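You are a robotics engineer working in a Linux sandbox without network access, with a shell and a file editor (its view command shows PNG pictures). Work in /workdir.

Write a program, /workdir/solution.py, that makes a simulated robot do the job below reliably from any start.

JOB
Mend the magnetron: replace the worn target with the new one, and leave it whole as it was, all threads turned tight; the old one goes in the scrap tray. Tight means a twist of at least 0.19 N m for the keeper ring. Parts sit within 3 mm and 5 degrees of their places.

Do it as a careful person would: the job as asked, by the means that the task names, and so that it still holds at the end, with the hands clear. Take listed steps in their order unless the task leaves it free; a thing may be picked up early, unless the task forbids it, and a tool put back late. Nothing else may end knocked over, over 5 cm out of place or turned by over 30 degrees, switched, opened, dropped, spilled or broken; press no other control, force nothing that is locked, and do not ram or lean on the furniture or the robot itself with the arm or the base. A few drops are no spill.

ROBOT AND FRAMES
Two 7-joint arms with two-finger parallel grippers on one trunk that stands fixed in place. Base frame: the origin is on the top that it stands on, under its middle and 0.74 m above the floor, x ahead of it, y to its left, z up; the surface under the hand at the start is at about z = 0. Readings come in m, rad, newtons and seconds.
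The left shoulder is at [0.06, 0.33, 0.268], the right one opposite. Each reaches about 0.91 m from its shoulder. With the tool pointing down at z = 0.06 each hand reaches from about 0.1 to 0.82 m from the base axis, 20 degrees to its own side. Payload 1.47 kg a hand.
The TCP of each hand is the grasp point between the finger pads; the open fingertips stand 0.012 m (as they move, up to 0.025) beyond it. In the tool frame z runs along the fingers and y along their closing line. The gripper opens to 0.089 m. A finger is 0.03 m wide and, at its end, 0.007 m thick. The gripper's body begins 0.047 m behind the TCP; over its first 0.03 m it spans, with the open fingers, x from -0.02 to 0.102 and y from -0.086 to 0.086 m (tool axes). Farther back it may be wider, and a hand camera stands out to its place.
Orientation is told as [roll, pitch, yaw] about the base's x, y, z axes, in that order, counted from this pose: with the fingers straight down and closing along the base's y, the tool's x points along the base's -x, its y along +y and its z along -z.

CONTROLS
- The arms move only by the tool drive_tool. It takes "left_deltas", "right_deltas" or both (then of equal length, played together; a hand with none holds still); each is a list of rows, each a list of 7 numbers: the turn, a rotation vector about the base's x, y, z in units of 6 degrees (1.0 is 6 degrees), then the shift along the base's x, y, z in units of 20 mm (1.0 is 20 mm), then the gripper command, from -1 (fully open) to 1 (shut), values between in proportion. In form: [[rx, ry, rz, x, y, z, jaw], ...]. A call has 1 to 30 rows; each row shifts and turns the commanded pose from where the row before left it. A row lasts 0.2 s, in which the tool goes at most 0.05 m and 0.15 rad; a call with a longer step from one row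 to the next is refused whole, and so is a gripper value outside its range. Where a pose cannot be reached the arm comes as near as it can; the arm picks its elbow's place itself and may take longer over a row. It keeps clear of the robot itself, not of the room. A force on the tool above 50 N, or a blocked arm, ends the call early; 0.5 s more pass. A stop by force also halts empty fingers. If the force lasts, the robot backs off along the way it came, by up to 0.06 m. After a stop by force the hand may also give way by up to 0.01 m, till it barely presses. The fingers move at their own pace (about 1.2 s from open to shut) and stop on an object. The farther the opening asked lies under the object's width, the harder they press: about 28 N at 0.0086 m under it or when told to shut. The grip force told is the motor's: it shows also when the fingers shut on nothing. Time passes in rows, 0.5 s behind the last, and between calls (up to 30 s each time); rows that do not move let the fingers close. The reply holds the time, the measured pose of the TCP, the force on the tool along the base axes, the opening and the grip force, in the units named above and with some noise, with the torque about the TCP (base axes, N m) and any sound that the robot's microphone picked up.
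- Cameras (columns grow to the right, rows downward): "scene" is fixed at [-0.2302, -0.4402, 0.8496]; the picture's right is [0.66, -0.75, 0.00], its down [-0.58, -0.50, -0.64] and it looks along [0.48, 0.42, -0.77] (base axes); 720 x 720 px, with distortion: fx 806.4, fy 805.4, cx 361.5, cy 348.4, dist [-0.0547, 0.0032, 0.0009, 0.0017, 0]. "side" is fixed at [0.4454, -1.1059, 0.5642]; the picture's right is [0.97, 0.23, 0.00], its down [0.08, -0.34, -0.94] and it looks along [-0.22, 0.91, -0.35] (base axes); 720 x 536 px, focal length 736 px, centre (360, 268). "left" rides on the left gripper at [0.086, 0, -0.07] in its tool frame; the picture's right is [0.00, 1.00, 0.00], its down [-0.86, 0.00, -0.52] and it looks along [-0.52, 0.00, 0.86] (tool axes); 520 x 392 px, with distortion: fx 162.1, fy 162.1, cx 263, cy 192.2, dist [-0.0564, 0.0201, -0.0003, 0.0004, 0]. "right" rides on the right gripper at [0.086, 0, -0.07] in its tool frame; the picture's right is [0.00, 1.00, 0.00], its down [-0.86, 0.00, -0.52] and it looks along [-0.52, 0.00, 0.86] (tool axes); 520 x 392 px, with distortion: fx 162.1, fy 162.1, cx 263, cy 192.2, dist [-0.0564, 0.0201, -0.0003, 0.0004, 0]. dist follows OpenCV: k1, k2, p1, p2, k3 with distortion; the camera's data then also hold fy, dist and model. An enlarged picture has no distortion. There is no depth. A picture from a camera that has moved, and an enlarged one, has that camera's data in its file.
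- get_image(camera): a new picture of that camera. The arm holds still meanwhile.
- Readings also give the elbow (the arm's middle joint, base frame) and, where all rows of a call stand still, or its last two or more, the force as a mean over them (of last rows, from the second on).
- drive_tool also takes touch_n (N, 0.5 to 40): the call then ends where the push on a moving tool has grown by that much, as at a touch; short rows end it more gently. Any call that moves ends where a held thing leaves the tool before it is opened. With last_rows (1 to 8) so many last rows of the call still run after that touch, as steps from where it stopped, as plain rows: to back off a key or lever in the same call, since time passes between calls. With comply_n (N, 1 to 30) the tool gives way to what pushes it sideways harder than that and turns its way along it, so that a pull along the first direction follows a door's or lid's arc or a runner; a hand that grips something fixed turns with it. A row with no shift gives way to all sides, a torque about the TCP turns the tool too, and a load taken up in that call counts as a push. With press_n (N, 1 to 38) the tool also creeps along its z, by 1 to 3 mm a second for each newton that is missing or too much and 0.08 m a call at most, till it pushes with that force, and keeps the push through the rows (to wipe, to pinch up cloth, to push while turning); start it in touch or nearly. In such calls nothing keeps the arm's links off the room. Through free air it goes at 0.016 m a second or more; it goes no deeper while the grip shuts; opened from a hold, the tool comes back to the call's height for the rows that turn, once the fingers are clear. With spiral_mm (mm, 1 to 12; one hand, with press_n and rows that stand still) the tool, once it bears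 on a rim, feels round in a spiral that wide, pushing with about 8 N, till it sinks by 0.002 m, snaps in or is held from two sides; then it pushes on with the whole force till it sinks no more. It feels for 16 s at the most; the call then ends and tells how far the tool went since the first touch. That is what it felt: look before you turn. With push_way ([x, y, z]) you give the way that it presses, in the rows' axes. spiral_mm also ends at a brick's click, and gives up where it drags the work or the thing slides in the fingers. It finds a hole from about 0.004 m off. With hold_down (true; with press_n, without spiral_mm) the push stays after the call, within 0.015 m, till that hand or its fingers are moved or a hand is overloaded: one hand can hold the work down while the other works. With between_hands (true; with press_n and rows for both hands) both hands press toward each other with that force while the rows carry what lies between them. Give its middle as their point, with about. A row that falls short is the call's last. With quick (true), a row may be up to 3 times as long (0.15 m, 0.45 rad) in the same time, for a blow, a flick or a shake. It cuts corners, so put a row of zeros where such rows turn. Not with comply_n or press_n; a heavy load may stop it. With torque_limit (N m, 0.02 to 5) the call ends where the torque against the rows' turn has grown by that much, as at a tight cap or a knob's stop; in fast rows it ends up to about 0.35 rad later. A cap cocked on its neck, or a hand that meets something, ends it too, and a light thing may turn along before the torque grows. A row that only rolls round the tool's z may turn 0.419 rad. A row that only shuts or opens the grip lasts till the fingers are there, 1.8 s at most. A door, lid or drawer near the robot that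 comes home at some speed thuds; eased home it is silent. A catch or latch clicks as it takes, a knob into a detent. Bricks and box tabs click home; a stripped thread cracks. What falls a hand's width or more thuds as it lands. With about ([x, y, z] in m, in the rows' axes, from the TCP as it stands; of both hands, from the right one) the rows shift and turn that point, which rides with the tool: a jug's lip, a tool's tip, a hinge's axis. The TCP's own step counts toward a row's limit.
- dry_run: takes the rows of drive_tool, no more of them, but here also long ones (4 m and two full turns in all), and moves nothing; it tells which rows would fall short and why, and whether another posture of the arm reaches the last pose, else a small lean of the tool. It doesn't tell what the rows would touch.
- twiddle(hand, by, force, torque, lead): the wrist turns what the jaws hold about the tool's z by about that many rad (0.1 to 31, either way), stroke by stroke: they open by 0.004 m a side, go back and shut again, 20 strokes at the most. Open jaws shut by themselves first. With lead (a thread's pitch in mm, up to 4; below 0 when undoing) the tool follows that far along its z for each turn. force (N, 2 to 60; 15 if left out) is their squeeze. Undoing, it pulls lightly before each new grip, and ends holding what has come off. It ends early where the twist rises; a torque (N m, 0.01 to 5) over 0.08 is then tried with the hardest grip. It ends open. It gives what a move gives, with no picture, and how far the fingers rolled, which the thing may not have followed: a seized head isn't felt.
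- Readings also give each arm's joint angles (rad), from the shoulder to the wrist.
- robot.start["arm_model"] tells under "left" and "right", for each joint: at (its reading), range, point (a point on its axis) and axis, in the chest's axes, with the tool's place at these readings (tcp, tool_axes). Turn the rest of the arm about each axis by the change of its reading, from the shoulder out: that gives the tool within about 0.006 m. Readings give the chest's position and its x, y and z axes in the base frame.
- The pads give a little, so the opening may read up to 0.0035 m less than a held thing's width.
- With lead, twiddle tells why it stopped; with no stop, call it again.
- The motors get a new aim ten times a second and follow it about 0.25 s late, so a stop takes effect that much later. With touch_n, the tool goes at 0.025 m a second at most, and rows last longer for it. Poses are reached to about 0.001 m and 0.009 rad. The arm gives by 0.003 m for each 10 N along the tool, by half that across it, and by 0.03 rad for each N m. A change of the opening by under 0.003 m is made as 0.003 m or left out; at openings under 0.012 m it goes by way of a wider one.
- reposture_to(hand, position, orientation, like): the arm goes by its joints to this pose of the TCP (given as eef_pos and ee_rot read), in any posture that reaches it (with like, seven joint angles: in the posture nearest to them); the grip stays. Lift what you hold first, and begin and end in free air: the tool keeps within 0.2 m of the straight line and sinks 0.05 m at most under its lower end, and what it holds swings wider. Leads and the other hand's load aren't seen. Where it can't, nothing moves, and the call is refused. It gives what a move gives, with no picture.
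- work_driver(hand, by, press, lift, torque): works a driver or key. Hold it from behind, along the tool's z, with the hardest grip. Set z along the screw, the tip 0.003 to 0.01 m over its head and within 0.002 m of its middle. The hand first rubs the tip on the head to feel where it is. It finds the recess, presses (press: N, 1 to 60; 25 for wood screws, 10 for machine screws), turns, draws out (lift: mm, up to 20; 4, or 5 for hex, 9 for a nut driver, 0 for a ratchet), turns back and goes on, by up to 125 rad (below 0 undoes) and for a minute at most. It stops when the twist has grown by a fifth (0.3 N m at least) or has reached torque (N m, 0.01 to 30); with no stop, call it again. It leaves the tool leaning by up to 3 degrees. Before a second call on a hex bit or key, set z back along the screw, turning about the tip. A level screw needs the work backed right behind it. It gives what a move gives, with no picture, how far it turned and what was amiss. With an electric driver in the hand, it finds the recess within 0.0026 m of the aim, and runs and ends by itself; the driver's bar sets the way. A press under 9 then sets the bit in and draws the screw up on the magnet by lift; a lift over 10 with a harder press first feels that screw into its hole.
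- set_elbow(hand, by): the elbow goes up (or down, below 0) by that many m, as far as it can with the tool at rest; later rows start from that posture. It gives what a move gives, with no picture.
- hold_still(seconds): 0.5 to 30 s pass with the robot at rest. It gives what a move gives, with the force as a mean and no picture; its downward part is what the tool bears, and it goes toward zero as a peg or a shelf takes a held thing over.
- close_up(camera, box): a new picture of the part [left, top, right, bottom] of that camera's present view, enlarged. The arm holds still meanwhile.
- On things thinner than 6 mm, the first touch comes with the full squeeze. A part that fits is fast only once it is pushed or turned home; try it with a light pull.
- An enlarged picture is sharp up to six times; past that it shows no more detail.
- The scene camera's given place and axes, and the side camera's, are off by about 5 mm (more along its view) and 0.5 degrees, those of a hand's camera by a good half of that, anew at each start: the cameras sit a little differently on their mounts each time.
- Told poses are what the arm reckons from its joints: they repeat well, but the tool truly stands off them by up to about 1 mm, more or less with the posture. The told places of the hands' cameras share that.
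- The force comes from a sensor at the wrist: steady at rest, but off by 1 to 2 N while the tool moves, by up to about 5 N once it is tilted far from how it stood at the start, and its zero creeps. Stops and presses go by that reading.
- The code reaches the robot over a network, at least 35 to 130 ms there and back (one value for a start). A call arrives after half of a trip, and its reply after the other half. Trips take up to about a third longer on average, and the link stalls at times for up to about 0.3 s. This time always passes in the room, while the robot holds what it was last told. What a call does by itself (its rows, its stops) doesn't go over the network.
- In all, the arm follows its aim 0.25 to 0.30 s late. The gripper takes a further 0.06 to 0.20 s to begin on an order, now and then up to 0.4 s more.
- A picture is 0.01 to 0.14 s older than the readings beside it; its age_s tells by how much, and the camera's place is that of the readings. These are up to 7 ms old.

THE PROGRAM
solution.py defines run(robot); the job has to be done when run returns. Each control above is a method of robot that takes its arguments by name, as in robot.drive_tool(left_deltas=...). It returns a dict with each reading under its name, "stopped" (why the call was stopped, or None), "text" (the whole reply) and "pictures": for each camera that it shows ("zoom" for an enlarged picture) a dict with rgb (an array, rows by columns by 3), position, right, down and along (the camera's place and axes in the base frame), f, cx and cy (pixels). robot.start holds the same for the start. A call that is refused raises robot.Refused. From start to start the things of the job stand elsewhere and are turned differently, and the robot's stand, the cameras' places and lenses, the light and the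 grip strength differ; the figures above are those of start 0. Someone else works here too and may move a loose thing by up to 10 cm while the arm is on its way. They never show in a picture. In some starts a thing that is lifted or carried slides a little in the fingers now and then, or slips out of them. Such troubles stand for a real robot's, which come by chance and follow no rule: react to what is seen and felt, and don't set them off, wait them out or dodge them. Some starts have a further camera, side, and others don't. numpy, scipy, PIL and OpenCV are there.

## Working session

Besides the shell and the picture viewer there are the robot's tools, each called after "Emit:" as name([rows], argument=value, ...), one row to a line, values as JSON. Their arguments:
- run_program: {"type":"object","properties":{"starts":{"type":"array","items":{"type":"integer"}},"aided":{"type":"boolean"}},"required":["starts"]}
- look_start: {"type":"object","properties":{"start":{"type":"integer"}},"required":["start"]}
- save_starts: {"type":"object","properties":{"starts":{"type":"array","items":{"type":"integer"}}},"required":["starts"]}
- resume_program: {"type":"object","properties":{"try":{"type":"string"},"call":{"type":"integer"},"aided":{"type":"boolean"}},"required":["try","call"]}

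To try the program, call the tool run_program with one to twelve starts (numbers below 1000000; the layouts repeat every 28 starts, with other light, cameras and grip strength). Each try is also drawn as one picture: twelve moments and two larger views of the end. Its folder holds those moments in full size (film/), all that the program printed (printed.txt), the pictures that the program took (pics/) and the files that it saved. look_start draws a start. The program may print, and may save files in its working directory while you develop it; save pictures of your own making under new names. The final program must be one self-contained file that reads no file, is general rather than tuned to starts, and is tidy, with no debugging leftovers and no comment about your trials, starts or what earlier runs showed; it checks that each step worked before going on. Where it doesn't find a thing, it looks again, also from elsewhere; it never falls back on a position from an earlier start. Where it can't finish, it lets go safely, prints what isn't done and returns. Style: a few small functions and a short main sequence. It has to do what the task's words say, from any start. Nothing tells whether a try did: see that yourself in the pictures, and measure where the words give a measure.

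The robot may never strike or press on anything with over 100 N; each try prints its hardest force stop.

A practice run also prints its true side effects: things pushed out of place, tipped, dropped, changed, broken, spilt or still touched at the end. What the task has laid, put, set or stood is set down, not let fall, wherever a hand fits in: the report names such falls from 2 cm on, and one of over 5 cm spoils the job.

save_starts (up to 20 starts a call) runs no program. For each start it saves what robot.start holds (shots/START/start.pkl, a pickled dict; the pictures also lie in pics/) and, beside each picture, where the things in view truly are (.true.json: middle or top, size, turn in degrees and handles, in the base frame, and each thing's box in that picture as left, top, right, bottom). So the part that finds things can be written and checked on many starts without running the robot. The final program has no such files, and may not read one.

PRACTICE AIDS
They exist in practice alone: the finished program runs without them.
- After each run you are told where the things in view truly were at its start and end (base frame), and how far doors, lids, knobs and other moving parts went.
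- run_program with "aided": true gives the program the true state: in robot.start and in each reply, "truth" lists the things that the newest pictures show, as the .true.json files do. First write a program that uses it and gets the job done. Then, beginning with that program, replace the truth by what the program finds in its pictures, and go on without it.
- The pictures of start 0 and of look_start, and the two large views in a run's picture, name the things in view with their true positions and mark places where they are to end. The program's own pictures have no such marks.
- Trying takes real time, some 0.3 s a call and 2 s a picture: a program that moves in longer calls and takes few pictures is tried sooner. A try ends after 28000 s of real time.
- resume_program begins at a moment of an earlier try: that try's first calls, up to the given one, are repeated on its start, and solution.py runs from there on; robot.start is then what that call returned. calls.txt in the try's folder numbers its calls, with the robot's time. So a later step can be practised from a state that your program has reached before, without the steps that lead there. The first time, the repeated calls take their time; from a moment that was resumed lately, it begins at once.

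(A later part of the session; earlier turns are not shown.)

Emit:
run_program(starts=[1024,1025,1026,1027,48213,91577,230941,377702,512368,640119,803456,975030])

```text
start 1024: the program ran to its end; ended at 745 s after 489 calls; force stops 0; side effects: none; picture: runs/036_start1024/film.png
truly, at the start (base frame, m): new target middle [0.206, -0.378, 0.029], turned -82.0 degrees; chimney middle [0.16, -0.17, 0.087], turned -90.0 degrees; ground shield middle [0.16, -0.17, 0.057], turned -90.0 degrees; shutter middle [0.16, -0.195, 0.116], turned -90.0 degrees; head scrap top [0.165, 0.03, 0.004], turned -90.0 degrees; leaflet middle [0.355, -0.364, 0.133], turned -90.0 degrees; wash bottle middle [0.467, -0.736, 0.115], turned 60.0 degrees; target stand middle [0.206, -0.378, 0.013], turned -82.0 degrees; glove box middle [0.465, 0.25, 0.035], turned -86.0 degrees; scrap tray middle [0.165, 0.03, 0.013], turned -90.0 degrees
truly, at the end (base frame, m): new target middle [0.16, -0.17, 0.063], turned 17.0 degrees; chimney middle [0.16, -0.17, 0.087], turned -89.0 degrees; ground shield middle [0.16, -0.17, 0.057], turned -86.0 degrees; shutter middle [0.16, -0.196, 0.116], turned -90.0 degrees; worn target middle [0.167, 0.028, 0.007], turned -94.0 degrees; head scrap top [0.165, 0.03, 0.004], turned -90.0 degrees; leaflet middle [0.355, -0.364, 0.133], turned -90.0 degrees; target stand middle [0.206, -0.378, 0.013], turned -82.0 degrees; scrap tray middle [0.165, 0.03, 0.013], turned -90.0 degrees
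The magnetron is mended.

start 1025: the program ran to its end; ended at 717 s after 486 calls; force stops 0; side effects: none; picture: runs/036_start1025/film.png
truly, at the start (base frame, m): new target middle [0.167, -0.014, 0.029], turned -99.0 degrees; chimney middle [0.26, 0.13, 0.087], turned -90.0 degrees; ground shield middle [0.26, 0.13, 0.057], turned -90.0 degrees; shutter middle [0.26, 0.105, 0.116], turned -90.0 degrees; head scrap top [0.265, 0.33, 0.004], turned -90.0 degrees; leaflet middle [0.511, -0.036, 0.133], turned -88.0 degrees; glove box middle [0.565, 0.55, 0.035], turned -86.0 degrees; scrap tray middle [0.265, 0.33, 0.013], turned -90.0 degrees; target stand middle [0.167, -0.014, 0.013], turned -99.0 degrees
truly, at the end (base frame, m): new target middle [0.26, 0.13, 0.063], turned -98.0 degrees; chimney middle [0.26, 0.129, 0.087], turned -90.0 degrees; ground shield middle [0.26, 0.13, 0.057], turned -90.0 degrees; shutter middle [0.26, 0.105, 0.116], turned -90.0 degrees; worn target middle [0.266, 0.329, 0.007], turned -90.0 degrees; head scrap top [0.265, 0.33, 0.004], turned -90.0 degrees; target stand middle [0.167, -0.014, 0.013], turned -99.0 degrees; leaflet middle [0.511, -0.036, 0.133], turned -88.0 degrees; scrap tray middle [0.265, 0.33, 0.013], turned -90.0 degrees
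The magnetron is mended.

start 1026: the program ran to its end; ended at 1003 s after 647 calls; force stops 0; side effects: none; picture: runs/036_start1026/film.png
truly, at the start (base frame, m): new target middle [0.312, -0.235, 0.029], turned -73.0 degrees; chimney middle [0.21, -0.12, 0.087], turned -90.0 degrees; ground shield middle [0.21, -0.12, 0.057], turned -90.0 degrees; shutter middle [0.21, -0.145, 0.116], turned -90.0 degrees; head scrap top [0.215, 0.08, 0.004], turned -90.0 degrees; wash bottle middle [0.517, -0.686, 0.115], turned 60.0 degrees; leaflet middle [0.519, -0.088, 0.133], turned -86.0 degrees; target stand middle [0.312, -0.235, 0.013], turned -73.0 degrees; scrap tray middle [0.215, 0.08, 0.013], turned -90.0 degrees
truly, at the end (base frame, m): new target middle [0.21, -0.12, 0.063], turned -74.0 degrees; chimney middle [0.21, -0.121, 0.087], turned -80.0 degrees; ground shield middle [0.21, -0.12, 0.057], turned -80.0 degrees; shutter middle [0.21, -0.145, 0.116], turned -90.0 degrees; worn target middle [0.217, 0.081, 0.007], turned -94.0 degrees; head scrap top [0.215, 0.08, 0.004], turned -90.0 degrees; target stand middle [0.312, -0.235, 0.013], turned -73.0 degrees; scrap tray middle [0.215, 0.08, 0.013], turned -90.0 degrees; leaflet middle [0.519, -0.088, 0.133], turned -86.0 degrees
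chimney: it slipped out of the fingers
ground shield: it slipped out of the fingers
keeper ring: it slipped out of the fingers
keeper ring: it slipped out of the fingers
chimney: it slipped out of the fingers
The magnetron is mended.

start 1027: the program ran to its end; ended at 825 s after 511 calls; force stops 0; side effects: none; picture: runs/036_start1027/film.png
truly, at the start (base frame, m): new target middle [0.218, 0.105, 0.029], turned -115.0 degrees; chimney middle [0.26, 0.23, 0.087], turned -90.0 degrees; ground shield middle [0.26, 0.23, 0.057], turned -90.0 degrees; shutter middle [0.26, 0.205, 0.116], turned -90.0 degrees; head scrap top [0.265, 0.43, 0.004], turned -90.0 degrees; scrap tray middle [0.265, 0.43, 0.013], turned -90.0 degrees; leaflet middle [0.471, 0.242, 0.133], turned -91.0 degrees; glove box middle [0.565, 0.65, 0.035], turned -86.0 degrees; target stand middle [0.218, 0.105, 0.013], turned -115.0 degrees
truly, at the end (base frame, m): new target middle [0.26, 0.23, 0.063], turned -115.0 degrees; chimney middle [0.26, 0.23, 0.087], turned -90.0 degrees; ground shield middle [0.26, 0.23, 0.057], turned -90.0 degrees; shutter middle [0.26, 0.205, 0.116], turned -90.0 degrees; worn target middle [0.267, 0.428, 0.007], turned -90.0 degrees; head scrap top [0.265, 0.43, 0.004], turned -90.0 degrees; leaflet middle [0.471, 0.242, 0.133], turned -91.0 degrees; target stand middle [0.218, 0.105, 0.013], turned -115.0 degrees; scrap tray middle [0.265, 0.43, 0.013], turned -90.0 degrees
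The magnetron is mended.

start 48213: the program ran to its end; ended at 872 s after 560 calls; force stops 0; side effects: none; picture: runs/036_start48213/film.png
truly, at the start (base frame, m): new target middle [0.173, -0.001, 0.029], turned -100.0 degrees; chimney middle [0.26, 0.13, 0.087], turned -90.0 degrees; ground shield middle [0.26, 0.13, 0.057], turned -90.0 degrees; shutter middle [0.26, 0.105, 0.116], turned -90.0 degrees; head scrap top [0.265, 0.33, 0.004], turned -90.0 degrees; leaflet middle [0.5, -0.004, 0.133], turned -71.0 degrees; target stand middle [0.173, -0.001, 0.013], turned -100.0 degrees; scrap tray middle [0.265, 0.33, 0.013], turned -90.0 degrees; glove box middle [0.565, 0.55, 0.035], turned -86.0 degrees
truly, at the end (base frame, m): new target middle [0.26, 0.13, 0.063], turned -98.0 degrees; chimney middle [0.26, 0.13, 0.087], turned -88.0 degrees; ground shield middle [0.26, 0.13, 0.057], turned -88.0 degrees; shutter middle [0.26, 0.105, 0.116], turned -90.0 degrees; worn target middle [0.266, 0.33, 0.007], turned -90.0 degrees; head scrap top [0.265, 0.33, 0.004], turned -90.0 degrees; target stand middle [0.173, -0.001, 0.013], turned -100.0 degrees; leaflet middle [0.5, -0.004, 0.133], turned -71.0 degrees; scrap tray middle [0.265, 0.33, 0.013], turned -90.0 degrees
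shutter: it slipped out of the fingers
The magnetron is mended.

start 91577: the program ran to its end; ended at 770 s after 529 calls; force stops 0; side effects: none; picture: runs/036_start91577/film.png
truly, at the start (base frame, m): new target middle [0.167, -0.014, 0.029], turned -99.0 degrees; chimney middle [0.26, 0.13, 0.087], turned -90.0 degrees; ground shield middle [0.26, 0.13, 0.057], turned -90.0 degrees; shutter middle [0.26, 0.105, 0.116], turned -90.0 degrees; head scrap top [0.265, 0.33, 0.004], turned -90.0 degrees; leaflet middle [0.511, -0.036, 0.133], turned -88.0 degrees; target stand middle [0.167, -0.014, 0.013], turned -99.0 degrees; scrap tray middle [0.265, 0.33, 0.013], turned -90.0 degrees; glove box middle [0.565, 0.55, 0.035], turned -86.0 degrees
truly, at the end (base frame, m): new target middle [0.26, 0.13, 0.063], turned -98.0 degrees; chimney middle [0.26, 0.129, 0.087], turned -90.0 degrees; ground shield middle [0.26, 0.13, 0.057], turned -90.0 degrees; shutter middle [0.26, 0.105, 0.116], turned -90.0 degrees; worn target middle [0.266, 0.329, 0.007], turned -90.0 degrees; head scrap top [0.265, 0.33, 0.004], turned -90.0 degrees; target stand middle [0.167, -0.014, 0.013], turned -99.0 degrees; leaflet middle [0.511, -0.036, 0.133], turned -88.0 degrees; scrap tray middle [0.265, 0.33, 0.013], turned -90.0 degrees
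The magnetron is mended.

start 230941: the program ran to its end; ended at 826 s after 567 calls; force stops 0; side effects: none; picture: runs/036_start230941/film.png
truly, at the start (base frame, m): new target middle [0.173, -0.001, 0.029], turned -100.0 degrees; chimney middle [0.26, 0.13, 0.087], turned -90.0 degrees; ground shield middle [0.26, 0.13, 0.057], turned -90.0 degrees; shutter middle [0.26, 0.105, 0.116], turned -90.0 degrees; head scrap top [0.265, 0.33, 0.004], turned -90.0 degrees; leaflet middle [0.5, -0.004, 0.133], turned -71.0 degrees; glove box middle [0.565, 0.55, 0.035], turned -86.0 degrees; scrap tray middle [0.265, 0.33, 0.013], turned -90.0 degrees; target stand middle [0.173, -0.001, 0.013], turned -100.0 degrees
truly, at the end (base frame, m): new target middle [0.26, 0.13, 0.063], turned -97.0 degrees; chimney middle [0.26, 0.13, 0.087], turned -99.0 degrees; ground shield middle [0.26, 0.13, 0.057], turned -89.0 degrees; shutter middle [0.26, 0.105, 0.116], turned -91.0 degrees; worn target middle [0.267, 0.329, 0.007], turned -91.0 degrees; head scrap top [0.265, 0.33, 0.004], turned -90.0 degrees; target stand middle [0.173, -0.001, 0.013], turned -100.0 degrees; leaflet middle [0.5, -0.004, 0.133], turned -71.0 degrees; scrap tray middle [0.265, 0.33, 0.013], turned -90.0 degrees
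The magnetron is mended.

start 377702: the program ran to its end; ended at 695 s after 500 calls; force stops 0; side effects: none; picture: runs/036_start377702/film.png
truly, at the start (base frame, m): new target middle [0.249, -0.22, 0.029], turned -103.0 degrees; chimney middle [0.21, -0.02, 0.087], turned -90.0 degrees; ground shield middle [0.21, -0.02, 0.057], turned -90.0 degrees; shutter middle [0.21, -0.045, 0.116], turned -90.0 degrees; head scrap top [0.215, 0.18, 0.004], turned -90.0 degrees; leaflet middle [0.53, -0.113, 0.133], turned -91.0 degrees; target stand middle [0.249, -0.22, 0.013], turned -103.0 degrees; scrap tray middle [0.215, 0.18, 0.013], turned -90.0 degrees; glove box middle [0.515, 0.4, 0.035], turned -86.0 degrees; wash bottle middle [0.517, -0.586, 0.115], turned 60.0 degrees
truly, at the end (base frame, m): new target middle [0.21, -0.02, 0.063], turned -102.0 degrees; chimney middle [0.21, -0.02, 0.087], turned -90.0 degrees; ground shield middle [0.21, -0.02, 0.057], turned -90.0 degrees; shutter middle [0.21, -0.045, 0.116], turned -90.0 degrees; worn target middle [0.217, 0.181, 0.007], turned -90.0 degrees; head scrap top [0.215, 0.18, 0.004], turned -90.0 degrees; target stand middle [0.249, -0.22, 0.013], turned -103.0 degrees; scrap tray middle [0.215, 0.18, 0.013], turned -90.0 degrees; leaflet middle [0.53, -0.113, 0.133], turned -91.0 degrees
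The magnetron is mended.

start 512368: the program ran to its end; ended at 796 s after 531 calls; force stops 0; side effects: none; picture: runs/036_start512368/film.png
truly, at the start (base frame, m): new target middle [0.204, -0.223, 0.029], turned -74.0 degrees; chimney middle [0.21, -0.02, 0.087], turned -90.0 degrees; ground shield middle [0.21, -0.02, 0.057], turned -90.0 degrees; shutter middle [0.21, -0.045, 0.116], turned -90.0 degrees; head scrap top [0.215, 0.18, 0.004], turned -90.0 degrees; leaflet middle [0.502, -0.203, 0.133], turned -99.0 degrees; target stand middle [0.204, -0.223, 0.013], turned -74.0 degrees; scrap tray middle [0.215, 0.18, 0.013], turned -90.0 degrees; wash bottle middle [0.517, -0.586, 0.115], turned 60.0 degrees
truly, at the end (base frame, m): new target middle [0.21, -0.02, 0.063], turned -77.0 degrees; chimney middle [0.21, -0.02, 0.087], turned -90.0 degrees; ground shield middle [0.21, -0.02, 0.057], turned -89.0 degrees; shutter middle [0.209, -0.045, 0.116], turned -89.0 degrees; worn target middle [0.217, 0.18, 0.007], turned 105.0 degrees; head scrap top [0.215, 0.18, 0.004], turned -90.0 degrees; target stand middle [0.204, -0.223, 0.013], turned -74.0 degrees; scrap tray middle [0.215, 0.18, 0.013], turned -90.0 degrees; leaflet middle [0.502, -0.203, 0.133], turned -99.0 degrees
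worn target: it slipped out of the fingers
The magnetron is mended.

start 640119: the program ran to its end; ended at 686 s after 468 calls; force stops 0; side effects: none; picture: runs/036_start640119/film.png
truly, at the start (base frame, m): new target middle [0.077, -0.121, 0.029], turned -111.0 degrees; chimney middle [0.21, -0.07, 0.087], turned -90.0 degrees; ground shield middle [0.21, -0.07, 0.057], turned -90.0 degrees; shutter middle [0.21, -0.095, 0.116], turned -90.0 degrees; head scrap top [0.215, 0.13, 0.004], turned -90.0 degrees; leaflet middle [0.445, -0.259, 0.133], turned -107.0 degrees; scrap tray middle [0.215, 0.13, 0.013], turned -90.0 degrees; glove box middle [0.515, 0.35, 0.035], turned -86.0 degrees
truly, at the end (base frame, m): new target middle [0.21, -0.07, 0.063], turned -110.0 degrees; chimney middle [0.211, -0.07, 0.087], turned -90.0 degrees; ground shield middle [0.21, -0.07, 0.057], turned -91.0 degrees; shutter middle [0.21, -0.095, 0.116], turned -90.0 degrees; worn target middle [0.215, 0.131, 0.007], turned -90.0 degrees; head scrap top [0.215, 0.13, 0.004], turned -90.0 degrees; target stand middle [0.077, -0.12, 0.013], turned -111.0 degrees; leaflet middle [0.445, -0.259, 0.133], turned -107.0 degrees; scrap tray middle [0.215, 0.13, 0.013], turned -90.0 degrees
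The magnetron is mended.

start 803456: the program ran to its end; ended at 899 s after 579 calls; force stops 0; side effects: none; picture: runs/036_start803456/film.png
truly, at the start (base frame, m): new target middle [0.204, -0.223, 0.029], turned -74.0 degrees; chimney middle [0.21, -0.02, 0.087], turned -90.0 degrees; ground shield middle [0.21, -0.02, 0.057], turned -90.0 degrees; shutter middle [0.21, -0.045, 0.116], turned -90.0 degrees; head scrap top [0.215, 0.18, 0.004], turned -90.0 degrees; leaflet middle [0.502, -0.203, 0.133], turned -99.0 degrees; scrap tray middle [0.215, 0.18, 0.013], turned -90.0 degrees; target stand middle [0.204, -0.223, 0.013], turned -74.0 degrees; glove box middle [0.515, 0.4, 0.035], turned -86.0 degrees
truly, at the end (base frame, m): new target middle [0.21, -0.02, 0.063], turned -79.0 degrees; chimney middle [0.21, -0.02, 0.087], turned -89.0 degrees; ground shield middle [0.21, -0.02, 0.057], turned -87.0 degrees; shutter middle [0.21, -0.045, 0.116], turned -90.0 degrees; worn target middle [0.217, 0.18, 0.007], turned -91.0 degrees; head scrap top [0.215, 0.18, 0.004], turned -90.0 degrees; target stand middle [0.204, -0.223, 0.013], turned -74.0 degrees; scrap tray middle [0.215, 0.18, 0.013], turned -90.0 degrees; leaflet middle [0.502, -0.203, 0.133], turned -99.0 degrees
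keeper ring: it slipped out of the fingers
keeper ring: it slipped out of the fingers
The magnetron is mended.

start 975030: the program ran to its end; ended at 748 s after 498 calls; force stops 0; side effects: none; picture: runs/036_start975030/film.png
truly, at the start (base frame, m): new target middle [0.182, -0.079, 0.029], turned -112.0 degrees; chimney middle [0.26, 0.13, 0.087], turned -90.0 degrees; ground shield middle [0.26, 0.13, 0.057], turned -90.0 degrees; shutter middle [0.26, 0.105, 0.116], turned -90.0 degrees; head scrap top [0.265, 0.33, 0.004], turned -90.0 degrees; leaflet middle [0.497, -0.04, 0.133], turned -94.0 degrees; scrap tray middle [0.265, 0.33, 0.013], turned -90.0 degrees; target stand middle [0.182, -0.079, 0.013], turned -112.0 degrees
truly, at the end (base frame, m): new target middle [0.26, 0.13, 0.063], turned -114.0 degrees; chimney middle [0.26, 0.13, 0.087], turned -90.0 degrees; ground shield middle [0.26, 0.13, 0.057], turned -90.0 degrees; shutter middle [0.26, 0.105, 0.116], turned -90.0 degrees; worn target middle [0.266, 0.329, 0.007], turned -89.0 degrees; head scrap top [0.265, 0.33, 0.004], turned -90.0 degrees; target stand middle [0.182, -0.079, 0.013], turned -112.0 degrees; leaflet middle [0.497, -0.04, 0.133], turned -94.0 degrees; scrap tray middle [0.265, 0.33, 0.013], turned -90.0 degrees
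The magnetron is mended.
```

```bash
cd /workdir && for d in runs/03[456]_*; do cmp -s $d/solution.py solution.py || echo "differs: $d"; done; ls -d runs/03[456]_* | wc -l; cat runs/03[456]_*/printed.txt | sort | uniq -c; echo "tries with slips: $(grep -l slipped runs/03[456]_*/printed.txt | wc -l)"; grep -cE '_log|pickle|truth|open\(' solution.py; tail -22 solution.py; cat v/tight.py
```

```text
36
     36 The magnetron is mended.
      2 chimney: it slipped out of the fingers
      1 ground shield: it slipped out of the fingers
      4 keeper ring: it slipped out of the fingers
      2 new target: it does not sit in its place
      2 shutter: it slipped out of the fingers
      1 shutter: the fingers did not get round it
      2 worn target: it slipped out of the fingers
tries with slips: 6
0
            width, hand.load = hand.load.width, None
            hand.feel_down(0.0, 0.015, 4)
            hand.grip(width + PLAY)
    hand.move(hand.aim.at(max(hand.aim.position[2], 0.26)))


def run(robot):
    hand, bench = Hand(robot, "left"), Bench()
    shutter, chimney, shield, ring, worn, new = bench.parts
    todo = [(take_off, shutter), (take_off, chimney), (take_off, shield), (unscrew, ring), (scrap, worn),
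            (fit, new), (screw_on, ring), (press_on, shield), (fit, chimney), (press_on, shutter)]
    try:
        stand_aside(Hand(robot, "right"), bench)
        survey(hand, bench)
        while todo:
            persist(hand, bench, *todo[0])
            todo.pop(0)
        print("The magnetron is mended.")
    except (Failure, Mishap, robot.Refused) as failure:
        print(f"Stopped: {failure}. Not done:",
              "; ".join(f"{step.__name__.replace('_', ' ')} the {part.name}" for step, part in todo))
    withdraw(hand, bench)
import re,sys,glob,numpy as np
for run in sorted(r for p in sys.argv[1:] for r in glob.glob(f'runs/{p}_start*')):
    L=open(run+'/log.txt').read().split('\n'); out=[]; on=False
    for l in L:
        if l.startswith('=='):
            if 'screw_on' in l and 'turn_ring' in l: on=True
            elif on and 'confirm' in l: on=False
        m=re.match(r'\s+#(\d+) \S+ (drive|hold_) +\d* ?p=\[(.*?)\] r=\[(.*?)\].*T=\[(.*?)\] w=(\S+)',l)
        if m and on:
            T=eval('['+m[5]+']'); r=eval('['+m[4]+']')
            if m[2]=='hold_' or 'torque_limit' in l: out.append(('|' if 'torque_limit' in l else '')+f"{T[2]:.2f}@{r[2]:.2f}" )
    print(run[5:],' '.join(out[-12:]))
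```

View /workdir/runs/036_start1026/film.png

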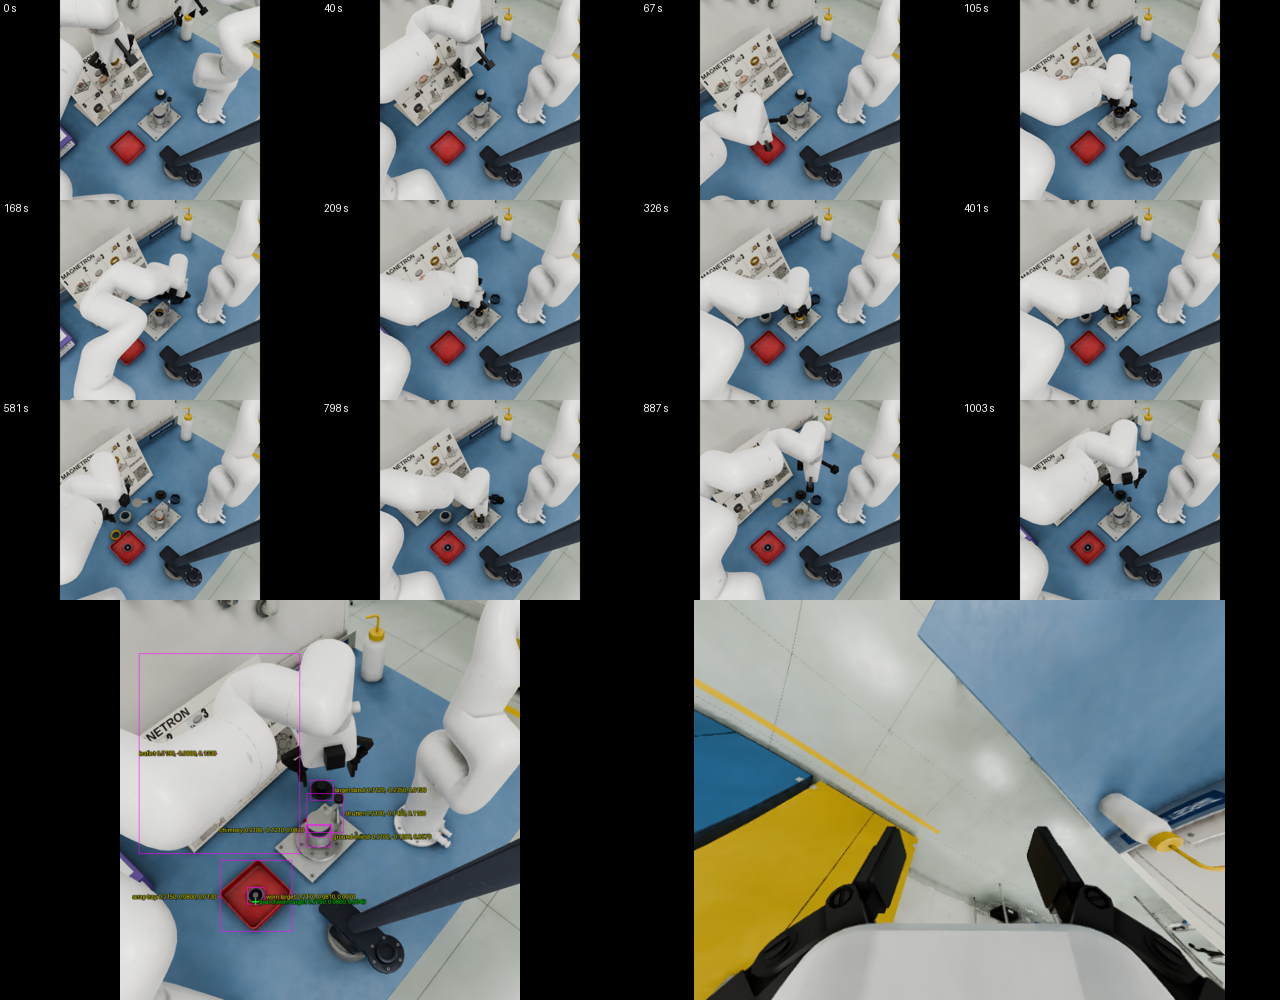

